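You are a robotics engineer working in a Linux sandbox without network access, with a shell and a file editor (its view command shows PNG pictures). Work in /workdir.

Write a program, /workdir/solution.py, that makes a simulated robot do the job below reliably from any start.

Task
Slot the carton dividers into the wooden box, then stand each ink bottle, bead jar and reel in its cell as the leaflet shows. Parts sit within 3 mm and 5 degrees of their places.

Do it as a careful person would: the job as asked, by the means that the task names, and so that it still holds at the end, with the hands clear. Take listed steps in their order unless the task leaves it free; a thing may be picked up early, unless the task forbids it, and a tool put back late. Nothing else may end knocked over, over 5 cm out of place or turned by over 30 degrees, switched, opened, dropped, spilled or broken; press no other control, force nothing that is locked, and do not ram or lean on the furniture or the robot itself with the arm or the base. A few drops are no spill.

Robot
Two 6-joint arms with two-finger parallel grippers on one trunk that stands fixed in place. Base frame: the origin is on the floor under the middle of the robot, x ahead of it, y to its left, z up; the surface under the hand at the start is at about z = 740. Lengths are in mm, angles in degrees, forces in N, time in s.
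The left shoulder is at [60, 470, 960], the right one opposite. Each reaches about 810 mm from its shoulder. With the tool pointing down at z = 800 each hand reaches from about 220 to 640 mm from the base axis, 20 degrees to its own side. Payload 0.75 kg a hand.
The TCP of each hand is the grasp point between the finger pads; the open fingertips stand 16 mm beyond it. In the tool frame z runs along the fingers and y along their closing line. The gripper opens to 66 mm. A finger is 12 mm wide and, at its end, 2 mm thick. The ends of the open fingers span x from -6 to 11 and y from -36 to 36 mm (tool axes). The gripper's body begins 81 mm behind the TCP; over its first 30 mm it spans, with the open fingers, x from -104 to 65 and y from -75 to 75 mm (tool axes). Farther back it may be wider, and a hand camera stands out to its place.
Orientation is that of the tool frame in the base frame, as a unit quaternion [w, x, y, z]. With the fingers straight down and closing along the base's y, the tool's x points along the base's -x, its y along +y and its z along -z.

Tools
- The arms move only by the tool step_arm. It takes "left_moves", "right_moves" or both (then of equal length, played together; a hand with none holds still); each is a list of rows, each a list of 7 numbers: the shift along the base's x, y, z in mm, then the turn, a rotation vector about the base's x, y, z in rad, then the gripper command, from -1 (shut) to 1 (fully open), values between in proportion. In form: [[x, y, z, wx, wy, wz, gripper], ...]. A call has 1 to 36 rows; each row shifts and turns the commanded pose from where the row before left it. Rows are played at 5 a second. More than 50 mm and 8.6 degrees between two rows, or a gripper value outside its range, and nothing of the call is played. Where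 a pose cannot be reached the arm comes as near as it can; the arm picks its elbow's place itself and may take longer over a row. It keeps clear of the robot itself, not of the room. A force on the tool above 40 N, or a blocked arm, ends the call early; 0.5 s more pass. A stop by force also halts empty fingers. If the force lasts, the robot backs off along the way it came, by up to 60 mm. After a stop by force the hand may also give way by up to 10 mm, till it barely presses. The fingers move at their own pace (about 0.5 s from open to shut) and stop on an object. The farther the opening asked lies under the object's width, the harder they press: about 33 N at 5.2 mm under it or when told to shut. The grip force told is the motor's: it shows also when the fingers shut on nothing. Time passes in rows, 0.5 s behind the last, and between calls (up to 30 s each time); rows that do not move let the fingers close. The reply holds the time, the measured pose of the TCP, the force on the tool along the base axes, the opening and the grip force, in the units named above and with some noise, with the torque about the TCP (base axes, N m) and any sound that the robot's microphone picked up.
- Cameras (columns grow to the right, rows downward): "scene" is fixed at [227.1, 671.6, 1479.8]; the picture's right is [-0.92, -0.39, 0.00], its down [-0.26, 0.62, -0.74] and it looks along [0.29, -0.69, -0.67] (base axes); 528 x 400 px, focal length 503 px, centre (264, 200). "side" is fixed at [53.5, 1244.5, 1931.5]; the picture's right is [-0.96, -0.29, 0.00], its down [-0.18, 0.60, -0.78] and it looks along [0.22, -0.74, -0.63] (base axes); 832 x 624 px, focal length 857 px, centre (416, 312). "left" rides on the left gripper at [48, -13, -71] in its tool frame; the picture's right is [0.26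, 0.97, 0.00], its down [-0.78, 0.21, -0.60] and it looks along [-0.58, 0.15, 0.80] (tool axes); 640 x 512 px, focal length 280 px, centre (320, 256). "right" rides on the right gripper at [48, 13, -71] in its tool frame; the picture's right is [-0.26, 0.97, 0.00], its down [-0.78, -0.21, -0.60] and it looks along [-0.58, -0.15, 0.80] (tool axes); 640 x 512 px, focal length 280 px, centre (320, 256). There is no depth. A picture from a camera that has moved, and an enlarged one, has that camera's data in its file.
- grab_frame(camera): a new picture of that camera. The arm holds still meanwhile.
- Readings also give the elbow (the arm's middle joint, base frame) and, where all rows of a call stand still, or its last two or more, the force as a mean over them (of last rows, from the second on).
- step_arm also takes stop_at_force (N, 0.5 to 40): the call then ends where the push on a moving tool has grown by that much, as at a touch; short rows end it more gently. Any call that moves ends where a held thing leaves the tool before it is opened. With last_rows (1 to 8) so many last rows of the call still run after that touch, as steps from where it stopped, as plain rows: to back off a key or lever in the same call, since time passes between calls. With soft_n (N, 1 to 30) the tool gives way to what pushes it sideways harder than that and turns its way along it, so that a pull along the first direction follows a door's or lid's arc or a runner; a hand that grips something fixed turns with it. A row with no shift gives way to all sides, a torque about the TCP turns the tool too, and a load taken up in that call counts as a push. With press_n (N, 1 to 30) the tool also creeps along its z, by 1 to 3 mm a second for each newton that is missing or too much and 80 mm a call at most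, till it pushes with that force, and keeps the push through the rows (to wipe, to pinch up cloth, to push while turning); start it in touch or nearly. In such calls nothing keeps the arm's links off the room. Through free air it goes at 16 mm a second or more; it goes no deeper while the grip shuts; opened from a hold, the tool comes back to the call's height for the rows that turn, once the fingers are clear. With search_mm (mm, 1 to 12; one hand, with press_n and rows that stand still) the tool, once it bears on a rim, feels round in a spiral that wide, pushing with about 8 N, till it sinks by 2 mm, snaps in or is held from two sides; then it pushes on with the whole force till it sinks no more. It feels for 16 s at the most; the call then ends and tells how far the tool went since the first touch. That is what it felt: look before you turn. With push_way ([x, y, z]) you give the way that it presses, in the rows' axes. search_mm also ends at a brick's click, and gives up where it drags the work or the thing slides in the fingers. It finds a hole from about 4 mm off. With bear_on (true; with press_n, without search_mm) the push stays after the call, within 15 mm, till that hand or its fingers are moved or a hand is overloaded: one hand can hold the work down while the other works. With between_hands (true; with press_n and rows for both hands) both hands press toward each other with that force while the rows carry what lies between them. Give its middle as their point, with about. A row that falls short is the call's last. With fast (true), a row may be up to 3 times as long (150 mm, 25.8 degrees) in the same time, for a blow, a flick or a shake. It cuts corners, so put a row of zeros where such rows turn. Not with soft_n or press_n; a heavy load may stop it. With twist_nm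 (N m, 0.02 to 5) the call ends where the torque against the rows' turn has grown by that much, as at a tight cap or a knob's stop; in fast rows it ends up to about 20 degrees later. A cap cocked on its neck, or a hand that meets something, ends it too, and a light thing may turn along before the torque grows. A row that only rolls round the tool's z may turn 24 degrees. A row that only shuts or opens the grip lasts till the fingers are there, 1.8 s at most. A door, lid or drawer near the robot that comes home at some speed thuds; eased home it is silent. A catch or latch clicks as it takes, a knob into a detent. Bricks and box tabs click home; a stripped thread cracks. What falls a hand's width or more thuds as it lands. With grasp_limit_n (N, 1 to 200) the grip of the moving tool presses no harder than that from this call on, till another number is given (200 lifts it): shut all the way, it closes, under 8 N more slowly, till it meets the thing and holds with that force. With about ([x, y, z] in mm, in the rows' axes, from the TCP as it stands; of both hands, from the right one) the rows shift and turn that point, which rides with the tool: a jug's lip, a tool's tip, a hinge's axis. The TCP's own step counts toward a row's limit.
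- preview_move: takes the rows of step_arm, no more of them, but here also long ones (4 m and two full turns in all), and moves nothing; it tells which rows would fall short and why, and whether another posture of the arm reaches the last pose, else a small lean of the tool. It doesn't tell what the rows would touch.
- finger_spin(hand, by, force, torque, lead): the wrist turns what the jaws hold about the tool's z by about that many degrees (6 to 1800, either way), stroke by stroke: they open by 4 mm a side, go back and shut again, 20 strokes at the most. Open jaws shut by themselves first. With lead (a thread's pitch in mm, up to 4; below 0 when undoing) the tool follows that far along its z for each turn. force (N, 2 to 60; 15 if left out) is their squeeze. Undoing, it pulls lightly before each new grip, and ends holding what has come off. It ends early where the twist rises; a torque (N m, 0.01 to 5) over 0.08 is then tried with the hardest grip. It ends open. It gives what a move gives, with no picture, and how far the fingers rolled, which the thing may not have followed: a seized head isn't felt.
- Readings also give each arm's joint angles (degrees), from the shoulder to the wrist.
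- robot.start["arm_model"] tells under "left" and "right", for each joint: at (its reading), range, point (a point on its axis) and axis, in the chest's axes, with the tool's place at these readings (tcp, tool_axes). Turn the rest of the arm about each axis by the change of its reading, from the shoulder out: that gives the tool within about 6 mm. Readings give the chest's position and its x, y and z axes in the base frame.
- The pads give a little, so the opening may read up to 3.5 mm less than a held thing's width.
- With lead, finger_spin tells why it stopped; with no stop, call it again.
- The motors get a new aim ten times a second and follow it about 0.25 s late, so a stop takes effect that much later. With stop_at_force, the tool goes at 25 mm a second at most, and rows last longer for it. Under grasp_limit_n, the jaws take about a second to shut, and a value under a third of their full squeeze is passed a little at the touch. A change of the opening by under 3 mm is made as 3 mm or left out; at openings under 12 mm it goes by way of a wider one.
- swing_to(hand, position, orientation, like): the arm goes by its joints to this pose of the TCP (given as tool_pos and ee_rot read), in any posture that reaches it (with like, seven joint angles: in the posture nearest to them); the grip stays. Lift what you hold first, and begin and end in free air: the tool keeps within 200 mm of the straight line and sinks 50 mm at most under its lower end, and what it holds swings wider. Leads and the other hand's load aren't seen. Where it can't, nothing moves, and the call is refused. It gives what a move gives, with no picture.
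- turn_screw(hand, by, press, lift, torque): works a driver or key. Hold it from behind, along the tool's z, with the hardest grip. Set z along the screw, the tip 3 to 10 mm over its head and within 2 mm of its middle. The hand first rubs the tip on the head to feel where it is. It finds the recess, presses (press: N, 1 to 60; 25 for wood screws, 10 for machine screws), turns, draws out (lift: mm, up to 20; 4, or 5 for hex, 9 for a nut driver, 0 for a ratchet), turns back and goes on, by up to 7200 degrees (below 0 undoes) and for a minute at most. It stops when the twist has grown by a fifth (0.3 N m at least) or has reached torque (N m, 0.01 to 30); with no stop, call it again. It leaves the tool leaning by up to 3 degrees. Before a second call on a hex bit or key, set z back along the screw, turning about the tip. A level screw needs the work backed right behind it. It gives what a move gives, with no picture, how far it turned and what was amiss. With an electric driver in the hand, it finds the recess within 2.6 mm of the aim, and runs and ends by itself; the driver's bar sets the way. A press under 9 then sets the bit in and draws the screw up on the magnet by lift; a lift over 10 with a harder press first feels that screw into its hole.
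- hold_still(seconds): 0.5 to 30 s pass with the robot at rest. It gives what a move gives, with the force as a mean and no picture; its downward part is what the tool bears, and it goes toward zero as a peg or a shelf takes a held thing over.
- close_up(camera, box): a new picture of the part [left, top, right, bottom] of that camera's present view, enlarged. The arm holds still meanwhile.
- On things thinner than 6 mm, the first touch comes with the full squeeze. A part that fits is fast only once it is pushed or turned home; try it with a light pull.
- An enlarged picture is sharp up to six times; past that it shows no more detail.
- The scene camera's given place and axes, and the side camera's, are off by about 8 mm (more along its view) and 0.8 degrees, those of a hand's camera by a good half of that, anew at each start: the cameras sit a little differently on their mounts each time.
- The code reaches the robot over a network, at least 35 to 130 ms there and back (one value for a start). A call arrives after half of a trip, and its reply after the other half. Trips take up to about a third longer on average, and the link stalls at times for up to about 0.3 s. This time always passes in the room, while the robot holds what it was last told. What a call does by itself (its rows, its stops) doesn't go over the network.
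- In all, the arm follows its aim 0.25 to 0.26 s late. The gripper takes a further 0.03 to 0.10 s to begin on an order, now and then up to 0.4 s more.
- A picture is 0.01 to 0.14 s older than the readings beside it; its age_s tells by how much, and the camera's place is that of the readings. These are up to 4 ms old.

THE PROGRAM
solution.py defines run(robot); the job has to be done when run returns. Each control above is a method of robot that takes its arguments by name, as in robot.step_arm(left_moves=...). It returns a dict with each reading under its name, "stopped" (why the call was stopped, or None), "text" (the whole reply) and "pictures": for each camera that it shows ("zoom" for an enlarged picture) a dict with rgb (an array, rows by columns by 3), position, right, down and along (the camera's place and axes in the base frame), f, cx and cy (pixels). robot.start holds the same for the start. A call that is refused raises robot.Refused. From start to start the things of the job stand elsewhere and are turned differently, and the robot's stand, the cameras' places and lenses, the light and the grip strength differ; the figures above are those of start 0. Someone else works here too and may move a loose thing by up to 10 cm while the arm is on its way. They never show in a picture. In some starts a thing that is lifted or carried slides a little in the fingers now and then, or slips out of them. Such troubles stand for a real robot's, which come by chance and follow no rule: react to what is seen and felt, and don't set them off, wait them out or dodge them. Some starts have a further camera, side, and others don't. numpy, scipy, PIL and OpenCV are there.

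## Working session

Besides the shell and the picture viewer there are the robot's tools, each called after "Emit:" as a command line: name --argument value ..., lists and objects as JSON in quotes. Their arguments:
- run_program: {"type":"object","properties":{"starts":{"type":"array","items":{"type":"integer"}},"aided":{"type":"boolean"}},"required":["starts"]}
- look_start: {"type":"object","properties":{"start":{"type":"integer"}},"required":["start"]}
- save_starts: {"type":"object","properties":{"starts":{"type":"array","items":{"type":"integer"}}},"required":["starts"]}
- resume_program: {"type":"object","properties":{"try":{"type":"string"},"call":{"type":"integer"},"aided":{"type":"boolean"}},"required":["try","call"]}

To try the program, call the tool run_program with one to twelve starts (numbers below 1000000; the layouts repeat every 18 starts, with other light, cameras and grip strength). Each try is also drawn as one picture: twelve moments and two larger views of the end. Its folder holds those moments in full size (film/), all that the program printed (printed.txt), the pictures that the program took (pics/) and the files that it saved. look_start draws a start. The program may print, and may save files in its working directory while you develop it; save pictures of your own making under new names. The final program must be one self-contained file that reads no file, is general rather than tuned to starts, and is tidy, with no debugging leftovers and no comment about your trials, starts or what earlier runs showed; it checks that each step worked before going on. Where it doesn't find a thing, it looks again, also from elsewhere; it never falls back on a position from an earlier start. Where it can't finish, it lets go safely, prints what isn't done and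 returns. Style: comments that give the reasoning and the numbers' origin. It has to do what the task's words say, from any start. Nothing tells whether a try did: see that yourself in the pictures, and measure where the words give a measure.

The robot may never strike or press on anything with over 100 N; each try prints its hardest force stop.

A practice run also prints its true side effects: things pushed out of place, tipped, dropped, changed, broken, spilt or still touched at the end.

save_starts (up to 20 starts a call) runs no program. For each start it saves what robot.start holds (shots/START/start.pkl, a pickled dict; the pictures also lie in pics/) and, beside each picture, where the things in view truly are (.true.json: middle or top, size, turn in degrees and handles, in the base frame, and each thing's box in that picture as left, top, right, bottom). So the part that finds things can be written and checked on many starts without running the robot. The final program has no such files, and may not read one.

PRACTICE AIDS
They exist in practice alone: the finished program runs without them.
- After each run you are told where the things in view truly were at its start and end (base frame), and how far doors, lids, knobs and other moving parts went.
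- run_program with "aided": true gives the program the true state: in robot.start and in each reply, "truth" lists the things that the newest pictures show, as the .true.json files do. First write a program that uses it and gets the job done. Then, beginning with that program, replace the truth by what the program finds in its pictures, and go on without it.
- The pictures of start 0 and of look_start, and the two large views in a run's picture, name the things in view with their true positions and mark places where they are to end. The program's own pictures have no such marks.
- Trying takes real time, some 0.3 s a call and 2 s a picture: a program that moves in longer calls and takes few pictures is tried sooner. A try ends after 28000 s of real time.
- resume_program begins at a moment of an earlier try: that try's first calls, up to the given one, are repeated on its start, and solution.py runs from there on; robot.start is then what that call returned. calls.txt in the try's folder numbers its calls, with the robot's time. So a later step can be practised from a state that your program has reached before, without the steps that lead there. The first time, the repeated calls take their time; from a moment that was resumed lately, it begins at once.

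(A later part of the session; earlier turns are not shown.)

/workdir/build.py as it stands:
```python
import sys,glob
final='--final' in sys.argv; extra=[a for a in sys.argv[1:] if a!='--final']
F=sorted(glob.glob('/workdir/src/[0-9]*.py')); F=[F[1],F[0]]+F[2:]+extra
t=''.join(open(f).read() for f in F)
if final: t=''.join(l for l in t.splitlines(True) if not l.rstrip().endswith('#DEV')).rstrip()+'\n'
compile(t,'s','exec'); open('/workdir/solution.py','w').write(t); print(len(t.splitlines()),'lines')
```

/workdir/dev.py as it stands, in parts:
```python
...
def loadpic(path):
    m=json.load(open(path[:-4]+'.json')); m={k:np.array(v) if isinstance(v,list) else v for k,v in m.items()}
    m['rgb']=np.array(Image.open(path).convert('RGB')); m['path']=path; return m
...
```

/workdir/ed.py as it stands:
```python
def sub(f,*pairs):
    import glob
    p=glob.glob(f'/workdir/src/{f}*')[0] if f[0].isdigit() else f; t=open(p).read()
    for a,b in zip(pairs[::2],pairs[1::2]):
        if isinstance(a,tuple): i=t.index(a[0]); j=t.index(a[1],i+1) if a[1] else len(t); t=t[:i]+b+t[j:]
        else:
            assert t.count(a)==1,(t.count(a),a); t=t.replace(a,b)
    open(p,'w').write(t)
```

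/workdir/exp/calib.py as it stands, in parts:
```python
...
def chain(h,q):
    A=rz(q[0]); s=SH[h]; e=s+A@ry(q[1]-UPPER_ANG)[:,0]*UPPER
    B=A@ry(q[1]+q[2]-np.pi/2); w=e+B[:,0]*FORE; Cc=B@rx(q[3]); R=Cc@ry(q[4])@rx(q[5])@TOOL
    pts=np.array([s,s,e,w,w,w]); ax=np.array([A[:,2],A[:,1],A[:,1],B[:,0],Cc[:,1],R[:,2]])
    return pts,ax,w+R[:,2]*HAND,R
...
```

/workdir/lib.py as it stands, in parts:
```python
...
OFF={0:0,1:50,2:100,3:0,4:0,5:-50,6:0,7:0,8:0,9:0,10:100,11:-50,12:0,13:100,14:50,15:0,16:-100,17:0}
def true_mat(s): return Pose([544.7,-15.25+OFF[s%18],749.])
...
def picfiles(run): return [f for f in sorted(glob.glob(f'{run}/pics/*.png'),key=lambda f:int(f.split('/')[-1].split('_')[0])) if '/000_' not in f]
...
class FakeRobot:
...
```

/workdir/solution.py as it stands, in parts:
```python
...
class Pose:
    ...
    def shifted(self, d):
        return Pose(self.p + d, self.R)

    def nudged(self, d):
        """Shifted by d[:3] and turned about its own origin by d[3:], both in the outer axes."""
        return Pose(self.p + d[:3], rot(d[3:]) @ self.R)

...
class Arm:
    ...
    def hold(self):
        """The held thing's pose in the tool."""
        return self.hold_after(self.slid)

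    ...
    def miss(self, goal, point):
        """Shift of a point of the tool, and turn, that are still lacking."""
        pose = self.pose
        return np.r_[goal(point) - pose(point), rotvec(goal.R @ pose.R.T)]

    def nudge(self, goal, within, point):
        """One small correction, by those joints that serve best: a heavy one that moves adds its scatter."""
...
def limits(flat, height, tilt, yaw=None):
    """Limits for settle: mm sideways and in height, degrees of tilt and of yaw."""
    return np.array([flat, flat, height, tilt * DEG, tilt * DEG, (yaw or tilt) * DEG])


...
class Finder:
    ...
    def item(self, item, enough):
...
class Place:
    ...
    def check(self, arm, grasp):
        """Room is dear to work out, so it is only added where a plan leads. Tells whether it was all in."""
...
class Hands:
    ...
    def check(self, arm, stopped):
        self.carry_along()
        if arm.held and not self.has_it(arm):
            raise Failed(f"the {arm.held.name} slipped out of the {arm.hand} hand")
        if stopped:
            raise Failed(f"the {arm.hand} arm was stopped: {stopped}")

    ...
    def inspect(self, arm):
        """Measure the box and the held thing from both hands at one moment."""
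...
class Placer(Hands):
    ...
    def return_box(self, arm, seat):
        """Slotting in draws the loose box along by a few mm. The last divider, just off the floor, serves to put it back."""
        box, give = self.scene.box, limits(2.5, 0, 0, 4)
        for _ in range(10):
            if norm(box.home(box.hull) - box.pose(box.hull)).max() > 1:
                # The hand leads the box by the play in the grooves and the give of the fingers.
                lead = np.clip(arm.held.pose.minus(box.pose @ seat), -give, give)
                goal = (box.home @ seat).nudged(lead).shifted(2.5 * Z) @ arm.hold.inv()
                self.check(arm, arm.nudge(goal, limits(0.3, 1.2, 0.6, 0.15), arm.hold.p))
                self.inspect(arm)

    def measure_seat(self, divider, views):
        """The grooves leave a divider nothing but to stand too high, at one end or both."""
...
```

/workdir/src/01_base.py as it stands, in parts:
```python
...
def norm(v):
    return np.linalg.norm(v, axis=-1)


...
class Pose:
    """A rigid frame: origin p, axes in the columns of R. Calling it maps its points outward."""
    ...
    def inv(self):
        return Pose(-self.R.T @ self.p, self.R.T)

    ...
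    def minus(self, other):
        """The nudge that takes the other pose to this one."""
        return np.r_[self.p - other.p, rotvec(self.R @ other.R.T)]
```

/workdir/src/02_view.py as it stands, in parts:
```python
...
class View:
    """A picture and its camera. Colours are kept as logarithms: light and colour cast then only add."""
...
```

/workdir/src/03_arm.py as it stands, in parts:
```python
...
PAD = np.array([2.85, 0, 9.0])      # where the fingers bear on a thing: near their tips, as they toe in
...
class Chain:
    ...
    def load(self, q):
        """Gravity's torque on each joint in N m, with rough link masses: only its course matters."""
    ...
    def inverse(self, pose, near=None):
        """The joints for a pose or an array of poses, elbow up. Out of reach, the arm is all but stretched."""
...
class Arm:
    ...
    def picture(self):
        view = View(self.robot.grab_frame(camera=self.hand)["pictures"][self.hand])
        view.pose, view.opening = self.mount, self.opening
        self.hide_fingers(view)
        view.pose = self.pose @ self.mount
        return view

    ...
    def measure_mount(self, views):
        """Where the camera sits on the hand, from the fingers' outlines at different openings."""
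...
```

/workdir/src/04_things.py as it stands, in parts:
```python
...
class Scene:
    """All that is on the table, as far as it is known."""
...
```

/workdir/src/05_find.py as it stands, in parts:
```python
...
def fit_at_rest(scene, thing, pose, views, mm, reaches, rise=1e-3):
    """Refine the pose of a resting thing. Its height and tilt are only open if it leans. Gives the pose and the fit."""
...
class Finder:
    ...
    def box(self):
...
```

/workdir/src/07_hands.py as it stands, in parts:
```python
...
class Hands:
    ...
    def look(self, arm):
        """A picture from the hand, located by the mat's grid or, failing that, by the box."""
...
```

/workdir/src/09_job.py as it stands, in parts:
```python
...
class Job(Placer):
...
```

```bash
cd /workdir && ./py - <<'E'
from lib import *
for s in (225,219):
    run=f'runs/026_start{s}'
    C=[l.split() for l in open(run+'/calls.txt') if l[0].isdigit()]
    pics=[c for c in C if c[3] in('grab_frame','close_up')]
    F=picfiles(run); print(s,len(pics),len(F))
    # the stretch of ten quick close-ups is return_box
    z=[i for i,c in enumerate(pics) if c[3]=='close_up']
    t=np.array([float(pics[i][1]) for i in z]); k=np.argmin(t[6:]-t[:-6]); i0=z[k]
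    for c,f in list(zip(pics,F))[i0-2:i0+26]:
        if c[3]=='grab_frame': print(c[0],c[1],f.split('/')[-1],json.load(open(f[:-4]+'.json'))['position'])
E
```

```text
225 290 290
272 348.9 307_left.png [450.1, 23.2, 820.3]
275 350.0 310_left.png [450.7, 22.6, 821.5]
278 351.1 313_left.png [451.0, 21.9, 823.6]
281 352.0 316_left.png [451.5, 21.2, 823.1]
284 353.0 319_left.png [452.7, 20.8, 822.1]
287 354.1 322_left.png [452.8, 20.8, 822.0]
290 355.1 325_left.png [451.9, 20.5, 820.7]
293 356.1 328_left.png [451.1, 21.1, 820.3]
296 358.1 331_left.png [450.3, 22.3, 820.3]
299 359.1 334_left.png [450.1, 22.5, 820.3]
303 363.1 339_left.png [449.6, 23.2, 882.7]
305 375.0 341_left.png [420.7, -14.2, 934.4]
308 378.6 344_left.png [418.8, -15.3, 891.3]
316 389.2 353_left.png [580.0, 34.5, 977.7]
319 391.5 356_left.png [578.3, 32.8, 926.2]
219 305 305
282 380.9 315_left.png [446.6, 15.6, 818.7]
285 382.1 318_left.png [446.4, 15.5, 818.0]
288 383.1 321_left.png [445.8, 15.3, 818.2]
291 384.1 324_left.png [445.8, 14.8, 817.9]
294 385.1 327_left.png [445.8, 14.8, 817.8]
297 386.1 330_left.png [446.4, 14.9, 818.6]
300 387.2 333_left.png [447.1, 14.9, 819.5]
303 388.2 336_left.png [448.0, 14.3, 821.3]
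306 389.2 339_left.png [448.5, 13.9, 818.5]
310 393.5 344_left.png [451.3, 13.7, 880.6]
312 405.0 346_left.png [656.4, 137.4, 929.7]
316 409.8 350_left.png [653.7, 133.9, 875.5]
321 419.0 356_left.png [363.6, -1.0, 960.1]
323 421.9 358_left.png [365.9, -1.7, 877.5]
327 427.4 362_left.png [364.7, 1.7, 927.0]
329 438.7 365_right.png [273.9, -129.3, 867.8]
332 442.9 368_right.png [277.1, -121.0, 792.1]
340 458.9 376_right.png [404.4, -181.2, 946.4]
```

```bash
cd /workdir && cat src/02_view.py | sed -n 1,200p
```

```text
# ---------------------------------------------------------------- pictures

def blur(image, sigma):
    return cv2.GaussianBlur(image, (0, 0), sigma)


def sample(image, uv):
    """The image's values at any array of pixel places."""
    flat = np.clip(uv, -1e4, 1e4).astype(np.float32).reshape(-1, 2)
    padded = np.zeros(((len(flat) // 1024 + 1) * 1024, 2), np.float32)
    padded[:len(flat)] = flat
    out = cv2.remap(image, padded.reshape(-1, 1024, 2), None, cv2.INTER_LINEAR, borderMode=cv2.BORDER_REPLICATE)
    return out.reshape((-1,) + image.shape[2:])[:len(flat)].reshape(uv.shape[:-1] + image.shape[2:])


class View:
    """A picture and its camera. Colours are kept as logarithms: light and colour cast then only add."""

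    def __init__(self, picture):
        u, _, vt = np.linalg.svd(np.stack([picture[k] for k in ("right", "down", "along")], 1))
        self.told = Pose(picture["position"], u @ vt)
        self.pose = self.told
        self.f = float(picture["f"])
        self.centre = np.array([picture["cx"], picture["cy"]]) - 0.5
        self.rgb = np.asarray(picture["rgb"])
        self.log = np.log(self.rgb.astype(np.float32) + 8)      # the 8 calms the grain in the dark
        self.smooth = blur(self.log, 0.8)
        self.hidden = np.zeros(self.rgb.shape[:2], np.uint8)    # what the hand's own fingers cover
        self.light = np.zeros(3)
        self.located = False

    def px(self, points):
        p = self.pose.local(points)
        return p[..., :2] / np.maximum(p[..., 2:], 1e-2) * self.f + self.centre

    def inside(self, uv, margin=3):
        size = np.array(self.hidden.shape[::-1])
        return np.all((uv > margin) & (uv < size - 1 - margin), axis=-1)

    def shows(self, uv):
        return self.inside(uv) & (sample(self.hidden, uv) == 0)

    def paint(self, mask, points):
        """Fill in what the hull of these points covers in the picture."""
        points = points[self.pose.local(points)[:, 2] > 5]
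        if len(points) > 2:
            cv2.fillConvexPoly(mask, cv2.convexHull(np.round(self.px(points)).astype(np.int32)), 255)
        return mask


def corners(low, high):
    return np.array(list(itertools.product(*zip(low, high))), float)


def along_lines(lines, step):
    """Points about a step apart on straight pieces (a, b), and the direction at each."""
    points, ways = [], []
    for a, b in lines:
        a, b = np.array(a, float), np.array(b, float)
        n = max(1, round(norm(b - a) / step))
        points.append(a + np.outer((np.arange(n) + 0.5) / n, b - a))
        ways.append(np.tile(unit(b - a), (n, 1)))
    return np.concatenate(points), np.concatenate(ways)


def image_normals(view, points, ways):
    uv = view.px(points)
    tangent = unit(view.px(points + 0.1 * ways) - uv)
    return uv, np.stack([tangent[..., 1], -tangent[..., 0]], -1)


def edge_offsets(view, uv, normal, reach):
    """How many pixels along each normal the best colour step lies, and how strong it is."""
    offsets = np.arange(-reach - 1.5, reach + 1.6, 0.5)
    beside = np.stack([-normal[:, 1], normal[:, 0]], -1)[:, None, None] * np.array([-1.5, 0, 1.5])[:, None]
    places = uv[:, None, None] + offsets[:, None, None] * normal[:, None, None] + beside
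    line = np.exp(sample(view.log, places)).mean(2)
    # Dividing by the wider surroundings' level counts dark and bright edges alike without shifting them.
    step = norm((line[:, 4:] + line[:, 3:-1] - line[:, 1:-3] - line[:, :-4]) / (2 * line.mean(1, keepdims=True) + 20))
    offsets = offsets[2:-2]
    peak = (step[:, 1:-1] >= step[:, :-2]) & (step[:, 1:-1] >= step[:, 2:])
    merit = peak * np.sqrt(step[:, 1:-1]) * np.exp(-0.7 * (offsets[1:-1] / reach) ** 2)
    i, rows = merit.argmax(1) + 1, np.arange(len(uv))
    a, b, c = step[rows, i - 1], step[rows, i], step[rows, i + 1]
    fine = np.clip(0.25 * (a - c) / np.minimum(a - 2 * b + c, -1e-9), -0.3, 0.3)
    return offsets[i] + fine, b * (merit.max(1) > 0)


class Fit:
    """Result of fit_edges: the numbers, their spread, and how many outline points lie on an edge.

    In its right place, an outline mostly has a share of 0.7 or more on edges; by chance, 0.3 or so.
    """

    def __init__(self, x, info, slopes, on_edge):
        self.x, self.info, self.hits, self.shown = x, info, on_edge.sum(), len(on_edge)
        self.spread = np.sqrt(np.diag(np.linalg.inv(info)))
        self.share = self.hits / max(self.shown, 1)
        # The share among those points that pin down the worst-supported direction, such as a divider's two ends.
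        slack = 10 * np.eye(len(x))
        self.weakest = eigvalsh((slopes.T * on_edge) @ slopes + slack, slopes.T @ slopes + slack)[0]


def fit_edges(outline, spread, views, reaches=(6, 3, 2), in_sight=None):
    """Find the numbers x (expected: zero, give or take spread) that lay an outline on the pictures' edges.

    outline(x, view) gives points, their directions, and which of them face the camera;
    in_sight(view, points) tells which points no other thing hides.
    """
    spread = np.asarray(spread, float)
    x, eye = np.zeros(len(spread)), np.eye(len(spread))
    fit = Fit(x, np.diag(spread ** -2), eye[:0], x[:0])
    unblocked = [in_sight(view, outline(x, view)[0]) if in_sight else True for view in views]
    for reach in reaches:
        slopes, misses, weights = [], [], []
        for view, free in zip(views, unblocked):
            points, ways, facing = outline(x, view)
            uv, normal = image_normals(view, points, ways)
            use = facing & free & view.shows(uv)
            if use.sum() < 3:
                continue
            uv, normal = uv[use], normal[use]
            miss, strength = edge_offsets(view, uv, normal, reach)
            moved = [view.px(outline(x + 0.01 * spread * e, view)[0][use]) for e in eye]
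            slopes.append(np.stack([((m - uv) * normal).sum(1) / 0.01 for m in moved], 1))
            misses.append(miss)
            weights.append(np.clip((strength - 0.04) / 0.08, 0, 1))     # grain alone makes steps of 0.04
        if not slopes:
            return fit
        J, miss, weight = np.concatenate(slopes), np.concatenate(misses), np.concatenate(weights)
        d = np.zeros(len(x))
        for scale in np.geomspace(reach, max(0.7, reach / 4), 7):
            w = weight / (1 + ((J @ d - miss) / scale) ** 2) ** 2
            H = (J.T * w) @ J + eye
            d = np.linalg.solve(H, (J.T * w) @ miss - x / spread)
        x = x + d * spread
        fit = Fit(x, H / np.outer(spread, spread), J, weight * (np.abs(J @ d - miss) < 1.0))
    return fit


# ---------------------------------------------------------------- the mat

MAT_COLOUR = np.log(np.array([145.0, 110.0, 85.0]) + 8)     # the light that all colours here refer to
TABLE_TINT = np.array([0.05, 0, -0.05])                     # in that light, the table is a slightly warm white

# The grid in pieces of one pitch: their middles from the mat's middle, and the direction across each.
_pieces = np.array([(x, y + 10, 0, 1, 0, 0) for x in range(-120, 121, 20) for y in range(-360, 360, 20)]
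                   + [(x + 10, y, 0, 0, 1, 0) for x in range(-140, 140, 20) for y in range(-360, 361, 20)], float)
GRID_AT, GRID_ACROSS = _pieces[:, :3], _pieces[:, 3:]


def mat_coloured(log):
    """Which colours, with the camera's cast taken out, are about as brown as the mat."""
    red, yellow = log[..., 0] - log[..., 1], log[..., 1] - log[..., 2]
    return (red > 0.16) & (red < 0.48) & (yellow > 0.06) & (yellow < 0.45)


def match_mat(view):
    """The rectangle of the mat's size that is most brown within and least so around: its score, x, y and yaw."""
    cell = 5.0
    xs, ys = np.arange(100, 1000, cell), np.arange(-800, 800, cell)
    uv = view.px(np.stack([*np.meshgrid(xs, ys, indexing="ij"), np.full((len(xs), len(ys)), MAT_Z)], -1))
    log, seen = sample(blur(view.log, 1), uv), view.inside(uv)
    bright = seen & (log.mean(-1) > np.median(log[seen].mean(-1)))
    log = log - np.median(log[bright], 0) + TABLE_TINT      # the brighter half is mostly table, and tells the cast
    pale = bright & (log[..., 0] - log[..., 2] < 0.3)
    vote = ((mat_coloured(log) & seen) * 1.0 - pale).astype(np.float32)
    best = []
    for yaw in np.arange(-30, 31, 1.5) * DEG:
        around = np.stack([*np.meshgrid(np.arange(-70, 71), np.arange(-90, 91), indexing="ij")], -1) * cell
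        out = (np.abs(around @ rot_z(yaw)[:2, :2]) - MAT_HALF).max(-1)
        kernel = ((out < 0) * 2.0 - (out < 40)) * (out > -60)
        score = cv2.filter2D(vote, -1, kernel.astype(np.float32), borderType=cv2.BORDER_CONSTANT)
        i, j = np.unravel_index(score.argmax(), score.shape)
        best.append((score[i, j] / np.abs(kernel).sum(), xs[i], ys[j], yaw))
    return max(best)


def find_mat(robot):
    """The mat's pose from the fixed cameras, or None. Each sits off its given place, so that is good to 2 cm or so."""
    pictures = {name: picture for name, picture in robot.start["pictures"].items() if name in ("scene", "side")}
    for _ in range(3):
        matches = np.array([match_mat(View(picture)) for picture in pictures.values()])
        best = matches[:, 0].max()
        if best > 0.2:      # it scores 0.5 or more, even with the things and an arm over it
            _, x, y, yaw = matches[matches[:, 0] > 0.6 * best].mean(0)
            return Pose([x, y, MAT_Z], rot_z(yaw))
        pictures = {name: robot.grab_frame(camera=name)["pictures"][name] for name in pictures}
    return None


class GridFit:
    """Moves a view's camera until the mat's grid lies on the pale lines in the picture."""

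    def __init__(self, view, mat, cover):
        self.view, self.mat = view, mat
        self.at, self.across = mat(GRID_AT), GRID_ACROSS @ mat.R.T
        smooth, grey, uv = blur(view.log, 1.5), view.log.mean(2), view.px(self.at)
        # Cameras differ in their cast, so the mat's colour is taken from the brownish places where it should be.
        colours = sample(smooth, uv)
```

```bash
cd /workdir && cat src/04_things.py; grep -n "home" src/05_find.py; grep -n "def fit_at_rest" -A16 src/*.py
```

```text
# ---------------------------------------------------------------- the things

PITCH = 45.0                        # of the cells
FLOOR, RIM = 5.0, 27.0              # heights in the box, over the mat
BOX_OUTER, BOX_INNER = np.array([72.5, 95.0]), np.array([66.5, 89.0])
CARD, CARD_HEIGHT = 2.0, 22.0
IN_CELL = 8.0                       # as far as an item can be from the middle of its cell


def block_distance(points, middles, halves):
    d = np.abs(points[..., None, :] - middles) - halves
    return (norm(np.maximum(d, 0)) + np.minimum(d.max(-1), 0)).min(-1)


class Thing:
    """Something rigid, made of blocks. Its pose is None while nobody knows where it is."""

    def __init__(self, name, middles, halves):
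        self.name, self.colour, self.pose, self.last_pose = name, name, None, None
        self.home = None            # a part's place in the box's frame; for the box, where it was found
        self.middles, self.halves = np.array(middles, float), np.array(halves, float)
        self.hull = corners((self.middles - self.halves).min(0), (self.middles + self.halves).max(0))
        self.middle = self.hull.mean(0)
        self.size = norm(self.hull[0] - self.middle)

    @property
    def centre(self):
        return self.pose(self.middle)

    @property
    def stands(self):
        return self.pose.R[2, 2] > 0.9

    def lose(self):
        self.pose, self.last_pose = None, self.pose

    def distance(self, points):
        return block_distance(self.pose.local(points), self.middles, self.halves)

    def hides(self, eye, points):
        a = self.pose.local(points)[:, None]
        way = self.pose.local(eye) - a + 1e-9
        near, far = (self.middles - self.halves - 0.5 - a) / way, (self.middles + self.halves + 0.5 - a) / way
        return (np.minimum(near, far).max(-1).clip(0) < np.maximum(near, far).min(-1).clip(None, 1)).any(1)


class Box(Thing):
    """Origin on the mat under its middle, x away from the red wall."""

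    def __init__(self):
        (x, y), (wide, long) = (BOX_OUTER + BOX_INNER) / 2, BOX_OUTER
        super().__init__("box", [(0, 0, FLOOR / 2), (x, 0, RIM / 2), (-x, 0, RIM / 2), (0, y, RIM / 2), (0, -y, RIM / 2)],
                         [(wide, long, FLOOR / 2)] + [(3, long, RIM / 2)] * 2 + [(wide, 3, RIM / 2)] * 2)
        self.edges = along_lines([line for x, y in (BOX_OUTER, BOX_INNER) for s in (-1, 1)
                                  for line in (((s * x, -y, RIM), (s * x, y, RIM)), ((-x, s * y, RIM), (x, s * y, RIM)))], 4)

    def outline(self, eye):
        return *self.edges, np.ones(len(self.edges[0]), bool)


class Rack(Thing):
    """The small blocks between which a divider stands at first."""

    def __init__(self, pose):
        super().__init__("rack", [(-35, 0, 4), (35, 0, 4)], [(6.5, 8, 4)] * 2)
        self.pose = pose


class Gripper(Thing):
    """A shut hand, as something that the other hand has to keep clear of."""

    def __init__(self):
        blocks = np.r_[BODY, [[(-13, -16, -14), (14, 16, 15.4)], [(-24, -29, -62), (22, 29, -14)]]]
        super().__init__("hand", blocks.mean(1), np.ptp(blocks, axis=1) / 2)


class Divider(Thing):
    """Origin in the middle of its lower edge, x along it, z up."""

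    PLAY = np.array([1.5, 0.4, 1.5, 0.01, 0.03, 0.006])     # how it may sit otherwise in the fingers than thought

    def __init__(self, name, half, slots):
        super().__init__(name, [(0, 0, CARD_HEIGHT / 2)], [(half, CARD / 2, CARD_HEIGHT / 2)])
        self.half, self.slots = half, np.array(slots)
        self.skin = along_lines([((-half, 0, z), (half, 0, z)) for z in (0, CARD_HEIGHT)], 6)[0]
        lengthwise = [((-half, y, z), (half, y, z)) for y in (-1, 1) for z in (0, CARD_HEIGHT)]
        ends = [((x, y, 1), (x, y, CARD_HEIGHT - 1)) for x in (-half, half) for y in (-1, 1)]
        self.edges = [np.concatenate(part) for part in zip(along_lines(lengthwise, 4), along_lines(ends, 2))]

    def outline(self, eye, fine=True):
        """The edges of those faces that the eye sees."""
        points, ways = self.edges
        toward, out = eye - points, np.sign(points - self.middle)
        faces = toward * out > 0
        return points, ways, faces[:, 1] | np.where(ways[:, 0] > 0.5, faces[:, 2], faces[:, 0])


class Item(Thing):
    """A bottle, jar or reel. Origin in the middle of its foot, z up its axis."""

    PLAY = np.array([1.2, 0.5, 1.2, 0.012, 0.02, 0.012])
    # Drums as radius, bottom, top, and the rounding of their lower and upper edge (0: no edge to be seen).
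    DRUMS = {"bottle": [(16.0, 0, 36.4, 1.6, 4.5), (10.3, 36.4, 58, 0, 1.9)],
             "jar": [(17.0, 0, 47, 2.1, 2.1)],
             "reel": [(16.0, 0, 4, 1, 0), (15.0, 4, 48, 0, 0), (16.0, 48, 52, 0, 1.1)]}

    def __init__(self, colour, kind):
        self.kind, self.drums = kind, self.DRUMS[kind]
        self.radius, self.height = self.drums[0][0], self.drums[-1][2]
        super().__init__(f"{colour} {kind}", [(0, 0, self.height / 2)], [(self.radius, self.radius, self.height / 2)])
        self.colour = colour
        self.hull = self.skin = np.concatenate([ring(12) * r + Z * z
                                                for r, low, high, _, _ in self.drums for z in (low, high)])

    def distance(self, points):
        p = self.pose.local(points)
        d = np.array([np.stack([norm(p[..., :2]) - r, np.abs(p[..., 2] - (low + high) / 2) - (high - low) / 2], -1)
                      for r, low, high, _, _ in self.drums])
        return (norm(np.maximum(d, 0)) + np.minimum(d.max(-1), 0)).min(0)

    def hides(self, eye, points):
        way = unit(eye - points)
        nearest = ((self.centre - points) * way).sum(1)
        steps = np.clip(nearest[:, None] + np.arange(-24, 25, 4), 0, norm(eye - points)[:, None])
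        return self.distance(points[:, None] + steps[..., None] * way[:, None]).min(1) < 1

    def outline(self, eye, fine=True):
        """Where the lines of sight graze the drums' sides and rounded edges."""
        n = 32 if fine else 16
        off_axis, toward = np.hypot(eye[0], eye[1]), rot_z(np.arctan2(eye[1], eye[0]))
        out, parts = ring(n) @ toward.T, []
        for r, low, high, below, above in self.drums:
            for z, rounding, up in ((low, below, -1), (high, above, 1)):
                if rounding:
                    core = out * (r - rounding) + Z * (z - up * rounding)
                    outward, upward = ((eye - core) * out).sum(1), (eye[2] - core[:, 2]) * up
                    slope = np.arctan2((rounding - outward) * np.sign(upward), np.abs(upward))[:, None]
                    ends = np.pi / 2 if z in (0, self.height) else 0.6     # a shoulder goes on into the neck
                    parts.append((core + rounding * (out * np.cos(slope) + Z * up * np.sin(slope)),
                                  out @ rot_z(np.pi / 2).T, (slope[:, 0] > 0) & (slope[:, 0] < ends)))
            heights = np.arange(low + (8 if low else 3), high - 3, 100 / n)
            for side in (-1, 1):
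                graze = toward @ rot_z(side * np.arccos(min(r / (off_axis + 1e-9), 1)))[:, 0]
                parts.append((graze * r + np.outer(heights, Z), np.tile(Z, (len(heights), 1)),
                              np.full(len(heights), off_axis > 1.5 * r)))
        points, ways, facing = [np.concatenate(part) for part in zip(*parts)]
        if self.kind == "bottle":
            # Where cap and body overlap, the one edge is hidden and the other has the same colour on both sides.
            sight = (eye - points) / (eye[2] - points[:, 2:] + 1e-9)
            for r, low, high, _, above in self.drums:
                for z in ((low + high) / 2, high - above):
                    facing &= norm((points + sight * (z - points[:, 2:]))[:, :2]) > r - 0.4
        return points, ways, facing


def ring(n):
    a = np.arange(n) * 2 * np.pi / n
    return np.stack([np.cos(a), np.sin(a), np.zeros(n)], 1)


def outline_at(thing, pose, view, *options):
    points, ways, facing = thing.outline(pose.local(view.pose.p), *options)
    return pose(points), ways @ pose.R.T, facing


# The leaflet's view from above: the far row first, each row from the left as seen from the red wall.
LEAFLET = [("bottle", ("red", "yellow", "green", "blue")),
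           ("jar", ("pink", "teal", "purple", "orange")),
           ("reel", ("white", "brown", "grey", "black"))]


class Scene:
    """All that is on the table, as far as it is known."""

    def __init__(self, mat):
        self.mat, self.box, self.gripper = mat, Box(), Gripper()
        self.dividers, self.items, self.racks = [], [], []
        for x in (0.5, -0.5):
            self.dividers.append(Divider("long divider", 91.5, (-PITCH, 0, PITCH)))
            self.dividers[-1].home = Pose([x * PITCH, 0, FLOOR], rot_z(-np.pi / 2))
        for y in (-1, 0, 1):
            self.dividers.append(Divider("short divider", 69.0, (-PITCH / 2, PITCH / 2)))
            self.dividers[-1].home = Pose([0, y * PITCH, FLOOR])
        for row, (kind, colours) in enumerate(LEAFLET):
            for column, colour in enumerate(colours):
                self.items.append(Item(colour, kind))
                self.items[-1].home = Pose([(1 - row) * PITCH, (1.5 - column) * PITCH, FLOOR])
        self.parts = self.dividers + self.items

    def things(self, *but):
        return [t for t in [self.box, self.gripper] + self.parts if t.pose is not None and t not in but]

    def lost(self):
        return [t for t in [self.box] + self.parts if t.pose is None]

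    @contextmanager
    def supposing(self, poses):
        """For planning: these things have these poses meanwhile."""
        before = {thing: thing.pose for thing in poses}
        for thing in poses:
            thing.pose = poses[thing]
        try:
            yield
        finally:
            for thing in poses:
                thing.pose = before[thing]

    def in_box(self, points):
        return self.box.pose is not None and (np.abs(self.box.pose.local(points)[..., :2]) < BOX_INNER).all(-1)

    def move_box(self, pose):
        """The box is loose, and what is in it goes along."""
        before = self.box.pose = self.box.pose or self.box.last_pose
        for part in self.parts:
            if self.error(part) < IN_CELL:
                part.pose = pose @ before.inv() @ part.pose
        self.box.pose = pose

    def error(self, part):
        """How far a part is from its place, in mm; infinite if it leans by more than 3 degrees."""
        if part.pose is None or self.box.pose is None:
            return np.inf
        seen = (self.box.pose @ part.home).inv() @ part.pose
        aligned = min(seen.R[2, 2], abs(seen.R[0, 0]) if isinstance(part, Divider) else 1)
        return norm(seen.p) if aligned > np.cos(3 * DEG) else np.inf

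    def off_mat(self, points):
        return (np.abs(self.mat.local(points)[..., :2]) - MAT_HALF).max(-1)

    def off_clutter(self, points):
        """How near each point comes to the leaflet or the rags."""
        x, y, z = np.moveaxis(self.mat.local(points), -1, 0)
        return np.minimum(np.maximum(EASEL[0] + 0.4 * z - x, np.abs(y) - EASEL[1]),
                          np.max([RAGS[0] - x, x - RAGS[1], RAGS[2] - np.abs(y), z - 55], 0))

    def ground(self, points):
        return np.where(self.off_mat(points) < 0, MAT_Z, TABLE_Z) + FLOOR * self.in_box(points)

    def in_sight(self, *but):
        def test(view, points):
            free, middle = np.ones(len(points), bool), points.mean(0)
            way, size = unit(view.pose.p - middle), norm(points - middle).max()
            for thing in self.things(*but):
                if norm(np.cross(thing.centre - middle, way)) < thing.size + size:
                    free &= ~thing.hides(view.pose.p, points)
            return free
        return test

    def distance(self, points, *but, most=30.0):
        """How near each point comes to a thing."""
        d = np.full(len(points), most)
        for thing in self.things(*but) + self.racks:
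            near = norm(points - thing.centre) < thing.size + most
            if near.any():
                d[near] = np.minimum(d[near], thing.distance(points[near]))
        return d

    def over_ground(self, points):
        """How near each point comes to the table or the mat."""
        beside, over = self.off_mat(points), points[..., 2] - MAT_Z
        return np.minimum(np.hypot(beside.clip(0), over.clip(0)) + np.maximum(beside, over).clip(None, 0),
                          points[..., 2] - TABLE_Z)


161:                box.home = box.home if box.home and norm(box.home.p - pose.p) < 10 else pose
src/05_find.py:50:def fit_at_rest(scene, thing, pose, views, mm, reaches, rise=1e-3):
src/05_find.py-51-    """Refine the pose of a resting thing. Its height and tilt are only open if it leans. Gives the pose and the fit."""
src/05_find.py-52-    centre, hinge = Pose(pose(thing.middle), pose.R), unit(np.cross(Z, pose.R[:, 2]))
src/05_find.py-53-    leans = 0.02 < abs(pose.R[2, 2]) < 0.995
src/05_find.py-54-
src/05_find.py-55-    def placed(x):
src/05_find.py-56-        return centre.nudged(np.r_[0, 0, 0, x[4] * hinge]).nudged(np.r_[x[:3], x[3] * Z]) @ Pose(-thing.middle)
src/05_find.py-57-    spread = [mm, mm, mm if leans else rise, mm / thing.size, mm / thing.size if leans else 1e-5]
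src/05_find.py-58-    fit = fit_edges(lambda x, view: outline_at(thing, placed(x), view), spread, views, reaches, scene.in_sight(thing))
src/05_find.py-59-    return placed(fit.x), fit
src/05_find.py-60-
src/05_find.py-61-
src/05_find.py-62-def shade_fits(scene, item, pose, views):
src/05_find.py-63-    """White, grey and black differ by level alone. That is told best where the item is lit as the mat is."""
src/05_find.py-64-    if item.colour not in TOP_LEVELS:
src/05_find.py-65-        return True
src/05_find.py-66-    if pose.R[2, 2] > 0.9:
```

```bash
cd /workdir && cat > exp/boxfinal.py <<'E'
from lib import *
np.set_printoptions(precision=1,suppress=True,linewidth=220)
run=sys.argv[1]; s=int(run.split('start')[-1]); t1=float(sys.argv[2])
C=[l.split() for l in open(run+'/calls.txt') if l[0].isdigit()]
pics=[c for c in C if c[3] in('grab_frame','close_up')]; F=picfiles(run)
S=Scene(true_mat(s)); J=Job(FakeRobot(s),S); S.box.pose=S.box.home=Pose([525,-15+OFF[s%18],749])
nom={a.hand:a.mount for a in J.arms}; n={'left':0,'right':0}; first={}
for c,f in zip(pics,F):
    if c[3]!='grab_frame' or float(c[1])>t1: continue
    hand=f.split('_')[-1][:-4]; a=J.arms[hand=='right']; p=loadpic(f)
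    a.robot=type('R',(),dict(grab_frame=lambda self,camera:dict(pictures={camera:p})))()
    a.q=a.chain.inverse(View(p).told@nom[hand].inv(),a.q); n[hand]+=1
    a.opening=24 if n[hand]==1 else 66 if n[hand]<9 else 2
    if n[hand]==1: first[hand]=a.picture(); continue
    if n[hand]==2: print(hand,a.measure_mount([first[hand],a.picture()])); continue
    v=J.look(a)
    if v.located and a.practised and norm(v.pose.p-S.box.centre)<300:
        pose,fit=fit_at_rest(S,S.box,S.box.pose,[v],2,(6,4,2,2),0.02)
        if fit.share>.75 and fit.hits>30: S.box.pose=pose; print(c[0],c[1],hand,(pose.minus(S.box.home)*[1,1,1,0,0,57.3])[[0,1,5]],round(float(fit.share),2),int(fit.shown),'pad',a.pose(PAD))
E
./py exp/boxfinal.py runs/026_start225 395
```

```text
left True
right True
56 85.9 left [-0.1 -0.1  0.1] 0.99 178 pad [442.3  64.8 889.7]
58 91.8 right [-0.1  0.1  0. ] 0.96 145 pad [ 444.9 -133.2  923.3]
61 95.3 left [-0.1 -0.1  0. ] 0.99 178 pad [442.8  64.8 891.3]
62 95.5 right [-0.1  1.4 -0.1] 0.8 141 pad [443.6 -63.1 892.8]
74 112.8 right [-0.   2.2 -0. ] 0.98 134 pad [551.  -83.4 879.3]
77 115.8 right [-0.   1.  -0.1] 0.99 99 pad [546.5 -76.3 807.7]
82 119.5 right [ 0.   0.4 -0.1] 0.97 85 pad [547.7 -77.3 787.7]
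85 121.5 right [-0.2  0.1 -0.1] 0.96 75 pad [546.8 -77.1 785.2]
89 124.0 right [-0.1 -0.2 -0.2] 0.96 98 pad [547.3 -78.6 804.9]
93 127.0 right [-0.1 -0.1 -0.2] 0.94 81 pad [547.9 -78.5 788.6]
96 129.0 right [-0.3 -0.8 -0.2] 1.0 70 pad [546.5 -80.4 783.5]
99 130.8 right [-0.2 -0.5 -0.2] 0.98 56 pad [547.5 -79.1 774.5]
102 132.2 right [-0.1 -0.5 -0.4] 0.86 52 pad [547.3 -79.1 769.6]
106 136.2 right [-0.2 -0.6 -0.3] 0.97 108 pad [544.5 -80.1 835.6]
123 162.8 left [-0.2 -1.  -0.1] 0.97 163 pad [501.5  45.2 880.3]
126 165.9 left [-0.1 -1.  -0.1] 0.99 120 pad [502.8  50.6 804.8]
132 170.3 left [-0.1 -1.1 -0.1] 1.0 111 pad [503.1  47.8 787.5]
135 172.3 left [-0.1 -0.6 -0.1] 0.97 104 pad [502.5  49.6 782.2]
138 174.2 left [-0.1 -0.6 -0.2] 0.96 84 pad [503.   49.3 769.8]
142 178.2 left [ 0.1 -0.6 -0.2] 0.98 136 pad [504.7  46.9 836.4]
157 210.1 left [-0.  -0.4 -0.3] 0.99 217 pad [444.4   3.6 893.7]
159 215.9 right [ 0.1 -0.5 -0.4] 0.82 195 pad [ 444.8 -109.1  926.7]
162 219.6 left [-0.  -0.4 -0.3] 0.9 211 pad [443.7   3.6 892. ]
163 219.8 right [ 0.  -0.5 -0.3] 0.89 193 pad [446.2 -36.7 895. ]
177 248.8 left [-0.  -0.4 -0.3] 0.95 187 pad [503.8  42.1 966.5]
179 249.1 right [-0.  -0.4 -0.3] 0.97 211 pad [482. -63. 871.]
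182 252.0 right [ 0.  -0.4 -0.3] 0.94 185 pad [482.2 -59.2 807. ]
187 255.7 right [ 0.1 -0.3 -0.3] 0.89 117 pad [482.2 -60.4 787.3]
190 257.5 right [-0.3 -0.4 -0.3] 0.79 59 pad [481.7 -60.6 782.4]
197 263.0 right [-0.3 -0.2 -0.4] 1.0 195 pad [481.2 -62.  835.9]
211 288.8 left [-0.3 -0.3 -0.4] 0.97 223 pad [483.2 -14.6 867.1]
214 291.5 left [-0.3 -0.3 -0.5] 0.99 173 pad [481.5 -16.7 810.5]
218 294.7 left [-0.2 -0.3 -0.4] 0.96 144 pad [482.4 -15.  787.1]
221 296.4 left [-0.5 -0.6 -0.3] 0.97 132 pad [484.3 -15.8 788.9]
225 298.6 left [-0.6 -0.6 -0.3] 0.98 158 pad [480.6 -17.  804.7]
229 301.4 left [-0.5 -0.6 -0.3] 0.98 140 pad [481.9 -15.7 788.1]
232 303.2 left [-1.5 -0.3 -0.5] 0.97 124 pad [481.2 -15.  784.7]
235 305.0 left [-0.9 -1.1 -0.2] 0.94 112 pad [482.5 -15.6 772.6]
239 309.0 left [-0.9 -1.1 -0.2] 0.97 185 pad [482.7 -14.7 837.1]
253 337.1 right [-0.8 -1.1 -0.2] 0.99 201 pad [496.4 -98.1 962.7]
255 337.4 left [-0.8 -1.2 -0.1] 0.96 177 pad [525.   25.8 862.5]
258 340.0 left [-0.6 -1.1 -0.1] 0.95 150 pad [523.8  30.6 811.2]
263 343.4 left [-0.5 -1.1 -0. ] 0.94 127 pad [523.3  29.2 791.6]
266 346.0 left [-1.  -0.8 -0.2] 0.97 105 pad [524.4  29.2 784.1]
269 347.8 left [-1.1 -0.7 -0.2] 0.92 92 pad [523.8  29.8 770.7]
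272 348.9 left [-1.2 -0.3 -0.3] 0.89 92 pad [523.9  30.2 772.4]
275 350.0 left [-0.9 -0.3 -0.2] 0.9 94 pad [524.4  30.1 774. ]
278 351.1 left [-0.7 -0.2 -0.2] 0.89 95 pad [524.7  29.7 776.3]
281 352.0 left [ 0.1 -0.9 -0.4] 0.9 94 pad [525.6  29.1 776.3]
284 353.0 left [ 2.2 -1.7 -0.6] 0.83 93 pad [527.1  28.3 775.9]
287 354.1 left [ 1.7 -1.8 -0.5] 0.9 95 pad [527.1  28.4 775.5]
290 355.1 left [ 1.6 -1.6 -0.4] 0.88 96 pad [525.9  28.8 774.3]
303 363.1 left [ 0.  -3.3  1. ] 0.78 168 pad [523.   34.5 835. ]
308 378.6 left [ 0.1 -2.9  1.1] 0.76 64 pad [396.9 -24.5 798.1]
319 391.5 left [-0.1 -3.1  1. ] 0.75 176 pad [570.4  10.2 837.2]
```

```bash
cd /workdir && ./py - <<'E'
import glob,re
for run in sorted(sum([glob.glob(f'runs/{p}_*') for p in ('022','023','024')],[])):
    v=[[float(x) for x in l.split('box off [')[1].split(']')[0].split()] for l in open(run+'/printed.txt') if 'box off' in l]
    if len(v)>6: print(run[5:],' | '.join('%.1f %.1f %.1f'%(a[0],a[1],a[5]) for a in v))
E
```

```text
022_start142 -1.9 -0.5 -0.8 | -1.8 -0.5 -0.9 | -1.6 -0.1 -0.9 | -1.6 0.2 -1.1 | 0.3 1.0 -0.3 | 0.6 1.0 0.0 | 0.8 0.7 0.6 | 0.8 0.7 0.7 | 0.8 0.7 0.7 | 1.2 0.7 0.6
022_start160 -5.1 0.6 -0.6 | -3.5 1.7 -1.0 | -3.4 1.7 -1.0 | -2.0 0.9 -0.3 | -0.2 1.1 0.4 | 0.0 0.7 0.8 | 0.1 0.5 0.9 | 0.1 0.5 0.9 | 0.2 0.3 0.9 | 1.2 0.3 0.6
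022_start161 0.2 0.8 -0.3 | 0.6 0.3 -0.3 | 0.6 0.2 -0.3 | 0.6 0.3 -0.3 | 0.7 0.2 -0.3 | -0.3 0.8 0.1 | -0.2 0.7 0.2 | -0.3 0.8 0.2 | -0.3 0.8 0.1 | -0.3 0.7 0.2
022_start162 -2.4 -0.3 -0.8 | -1.5 -0.6 -0.7 | -1.0 -0.8 -0.7 | -0.5 -0.9 -0.5 | -0.4 -0.9 -0.5 | -0.3 -0.8 -0.4 | -0.3 -0.5 -0.2
022_start163 -0.9 2.3 -0.6 | -0.5 1.6 -0.5 | 0.0 0.9 -0.5 | 0.1 0.6 -0.4 | 0.8 -0.4 -0.3 | 0.9 -0.5 -0.2 | 0.8 -0.4 -0.2 | 0.7 -0.4 -0.1 | 0.7 -0.5 -0.1 | -0.4 0.2 0.6
022_start164 -1.6 0.6 -0.1 | -1.5 0.5 -0.1 | -0.8 0.1 -0.3 | 0.3 -0.3 -0.5 | 0.3 -0.3 -0.5 | 0.3 -0.3 -0.5 | 0.3 -0.3 -0.5 | 0.3 -0.3 -0.5 | -0.2 0.3 -0.1
022_start165 -2.8 -0.7 -0.3 | -2.4 -0.7 -0.5 | -2.3 -0.8 -0.5 | -1.6 -0.9 -0.5 | -1.0 -0.9 -0.6 | -1.0 -0.9 -0.5 | -1.0 -0.8 -0.5 | -0.4 -0.3 -0.1
022_start166 0.2 -2.3 -0.4 | 0.2 -2.2 -0.3 | -0.6 -0.7 -0.2 | -0.9 -0.2 -0.1 | -1.0 0.1 -0.1 | -1.1 0.5 0.0 | -0.8 0.4 -0.1 | -0.7 0.4 -0.1 | 0.4 -0.4 -0.3 | 0.5 -0.5 -0.3
022_start167 -1.0 -0.3 -0.5 | -1.0 -0.3 -0.5 | -0.7 -0.1 -0.5 | -0.5 -0.2 -0.5 | -0.5 0.1 -0.5 | 0.3 0.6 -0.4 | 0.3 0.5 -0.3 | -0.0 0.1 -0.1
022_start168 -2.5 -1.0 -0.7 | -2.6 -1.0 -0.7 | -2.4 -1.0 -0.8 | -2.4 -0.7 -0.6 | -1.7 -0.5 -0.5 | -1.6 -0.6 -0.5 | -1.3 -0.5 -0.3 | 0.0 -0.1 0.1
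023_start172 -2.3 0.7 -0.1 | -1.4 -0.0 -0.3 | -1.4 -0.1 -0.3 | -1.3 -0.1 -0.3 | -1.1 -0.1 -0.3 | -0.5 -0.6 -0.5 | -0.2 -0.7 -0.5 | -0.1 -0.7 -0.5 | -0.2 -0.5 -0.4 | -0.2 -0.2 -0.1
023_start173 -0.9 -1.2 -0.2 | -1.0 -1.2 -0.2 | -0.5 -0.8 -0.3 | -0.5 -0.7 -0.3 | -0.2 -0.3 -0.4 | -0.2 -0.3 -0.4 | -0.2 -0.2 -0.4 | 0.0 0.0 -0.4
023_start179 1.5 0.2 0.6 | 1.5 0.2 0.6 | 0.7 0.7 0.5 | 0.5 0.8 0.5 | 0.5 0.8 0.5 | 0.4 0.8 0.4 | 0.5 0.8 0.4 | 0.8 0.1 -0.1 | 0.8 0.0 -0.2 | -0.2 0.6 -0.6
023_start181 -4.2 1.4 -0.5 | -3.5 1.1 -0.6 | -2.5 0.4 -0.7 | -0.9 -0.3 -0.6 | -0.5 -0.3 -0.3 | -0.4 -0.3 -0.3 | -0.4 -0.3 -0.3 | 0.2 -0.2 0.0
023_start182 -1.7 0.4 -0.4 | -1.7 0.4 -0.4 | -1.1 0.1 -0.5 | -1.0 0.1 -0.6 | -0.8 -0.1 -0.5 | -0.5 -0.0 -0.4 | -0.5 0.0 -0.3 | 0.2 -0.3 -0.1
024_start173 0.8 0.2 0.7 | 0.9 0.2 0.7 | 0.8 0.1 0.7 | 1.1 0.1 0.7 | 1.0 0.2 0.6 | 0.6 -0.1 0.6 | 0.6 -0.2 0.5 | 0.6 -0.1 0.5 | 0.5 -0.1 0.4 | 0.3 -1.1 -0.6
024_start184 -1.7 -0.1 -0.7 | -1.7 0.0 -0.7 | -1.1 -0.2 -0.6 | -0.8 -0.3 -0.5 | -0.7 -0.3 -0.5 | -0.7 -0.2 -0.5 | -0.7 -0.2 -0.3 | -0.7 -0.1 -0.3 | -0.7 -0.0 -0.2 | -0.5 0.2 0.1
024_start186 2.4 2.4 0.4 | 2.4 2.4 0.4 | 2.7 1.9 0.2 | 2.7 1.9 0.2 | 2.7 1.9 0.2 | 2.7 0.9 0.1 | 2.7 0.9 0.1 | 2.6 0.8 0.1 | 0.9 0.9 0.5 | 0.9 0.9 0.5
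024_start191 -1.1 -0.6 -0.1 | -0.7 -0.2 -0.3 | -0.5 -0.3 -0.5 | -0.5 -0.2 -0.5 | -0.5 -0.2 -0.5 | -0.4 -0.2 -0.5 | -0.3 -0.1 -0.5 | -0.3 0.0 -0.5 | -0.0 0.2 -0.4 | -0.3 0.1 -0.2
024_start193 -3.1 2.7 0.4 | -0.5 0.9 -0.1 | 0.1 0.5 -0.3 | 0.5 0.0 -0.3 | 0.6 -0.1 -0.3 | 0.7 -0.2 -0.3 | 0.7 -0.2 -0.3 | 0.6 -0.2 -0.3 | 0.5 -0.1 -0.2
024_start200 -2.9 -0.9 0.0 | -1.9 -1.2 -0.3 | -0.5 -1.4 -0.6 | -0.5 -1.1 -0.5 | -0.6 -0.8 -0.4 | -0.6 -0.8 -0.4 | -0.9 -0.2 -0.0
024_start201 -3.1 -1.2 -0.7 | -2.9 -1.3 -0.7 | -2.7 -1.3 -0.7 | -2.3 -1.1 -0.6 | -1.8 -1.0 -0.5 | -0.8 -0.6 -0.1 | -0.8 0.1 0.1 | -0.8 0.2 0.1 | -0.7 0.2 0.2 | -0.5 0.3 0.3
024_start209 0.1 -0.3 -0.9 | 0.1 -0.2 -0.9 | 0.1 -0.2 -0.9 | 0.1 -0.1 -0.9 | 0.0 -0.0 -0.9 | -0.1 -0.3 -0.6 | -0.1 -0.4 -0.4 | -0.1 -0.4 -0.4 | 0.0 -0.4 -0.2
```

```bash
cd /workdir && cat runs/0[12]*/printed.txt | grep -o 'the [a-z]* [a-z]* slipped out' | awk '{print $3}' | sort | uniq -c; ./py - <<'E'
from ed import sub
sub('08','''        box, give = self.scene.box, limits(2.5, 0, 0, 4)
        for _ in range(10):
            if norm(box.home(box.hull) - box.pose(box.hull)).max() > 1:
                # The hand leads the box by the play in the grooves and the give of the fingers.
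                lead = np.clip(arm.held.pose.minus(box.pose @ seat), -give, give)
                goal = (box.home @ seat).nudged(lead).shifted(2.5 * Z) @ arm.hold.inv()
                self.check(arm, arm.nudge(goal, limits(0.3, 1.2, 0.6, 0.15), arm.hold.p))
                self.inspect(arm)
                say("  box off", box.pose.minus(box.home) * [1, 1, 1, 0, 0, 57.3], arm.miss(goal, arm.hold.p) * [1, 1, 1, 57.3, 57.3, 57.3])  #DEV
''','''        box, give, trim = self.scene.box, limits(2.5, 0, 0, 4), arm.trim
        cells = np.array([item.home.p for item in self.scene.items])
        # The soft arm moves the box in jerks of a millimetre or more, so with each try a little more will do.
        for within in np.linspace(0.7, 1.4, 24):
            if norm(box.home(cells) - box.pose(cells)).max() < within:
                break
            # The hand leads the box by the play in the grooves and the give of the fingers.
            lead = np.clip(arm.held.pose.minus(box.pose @ seat), -give, give)
            goal = (box.home @ seat).nudged(lead).shifted(2.5 * Z) @ arm.hold.inv()
            self.check(arm, arm.nudge(goal, limits(0.3, 1.2, 0.6, 0.15), arm.hold.p))
            self.inspect(arm)
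            say("  box off", box.pose.minus(box.home) * [1, 1, 1, 0, 0, 57.3], arm.miss(goal, arm.hold.p) * [1, 1, 1, 57.3, 57.3, 57.3])  #DEV
        arm.trim = trim     # what it has learnt since is the box's drag, which would jerk the hand aside as it opens
''')
E
python3 build.py && wc -l solution.py
```

```text
     43 bottle
     18 jar
      9 reel
2356 lines
2356 solution.py
```

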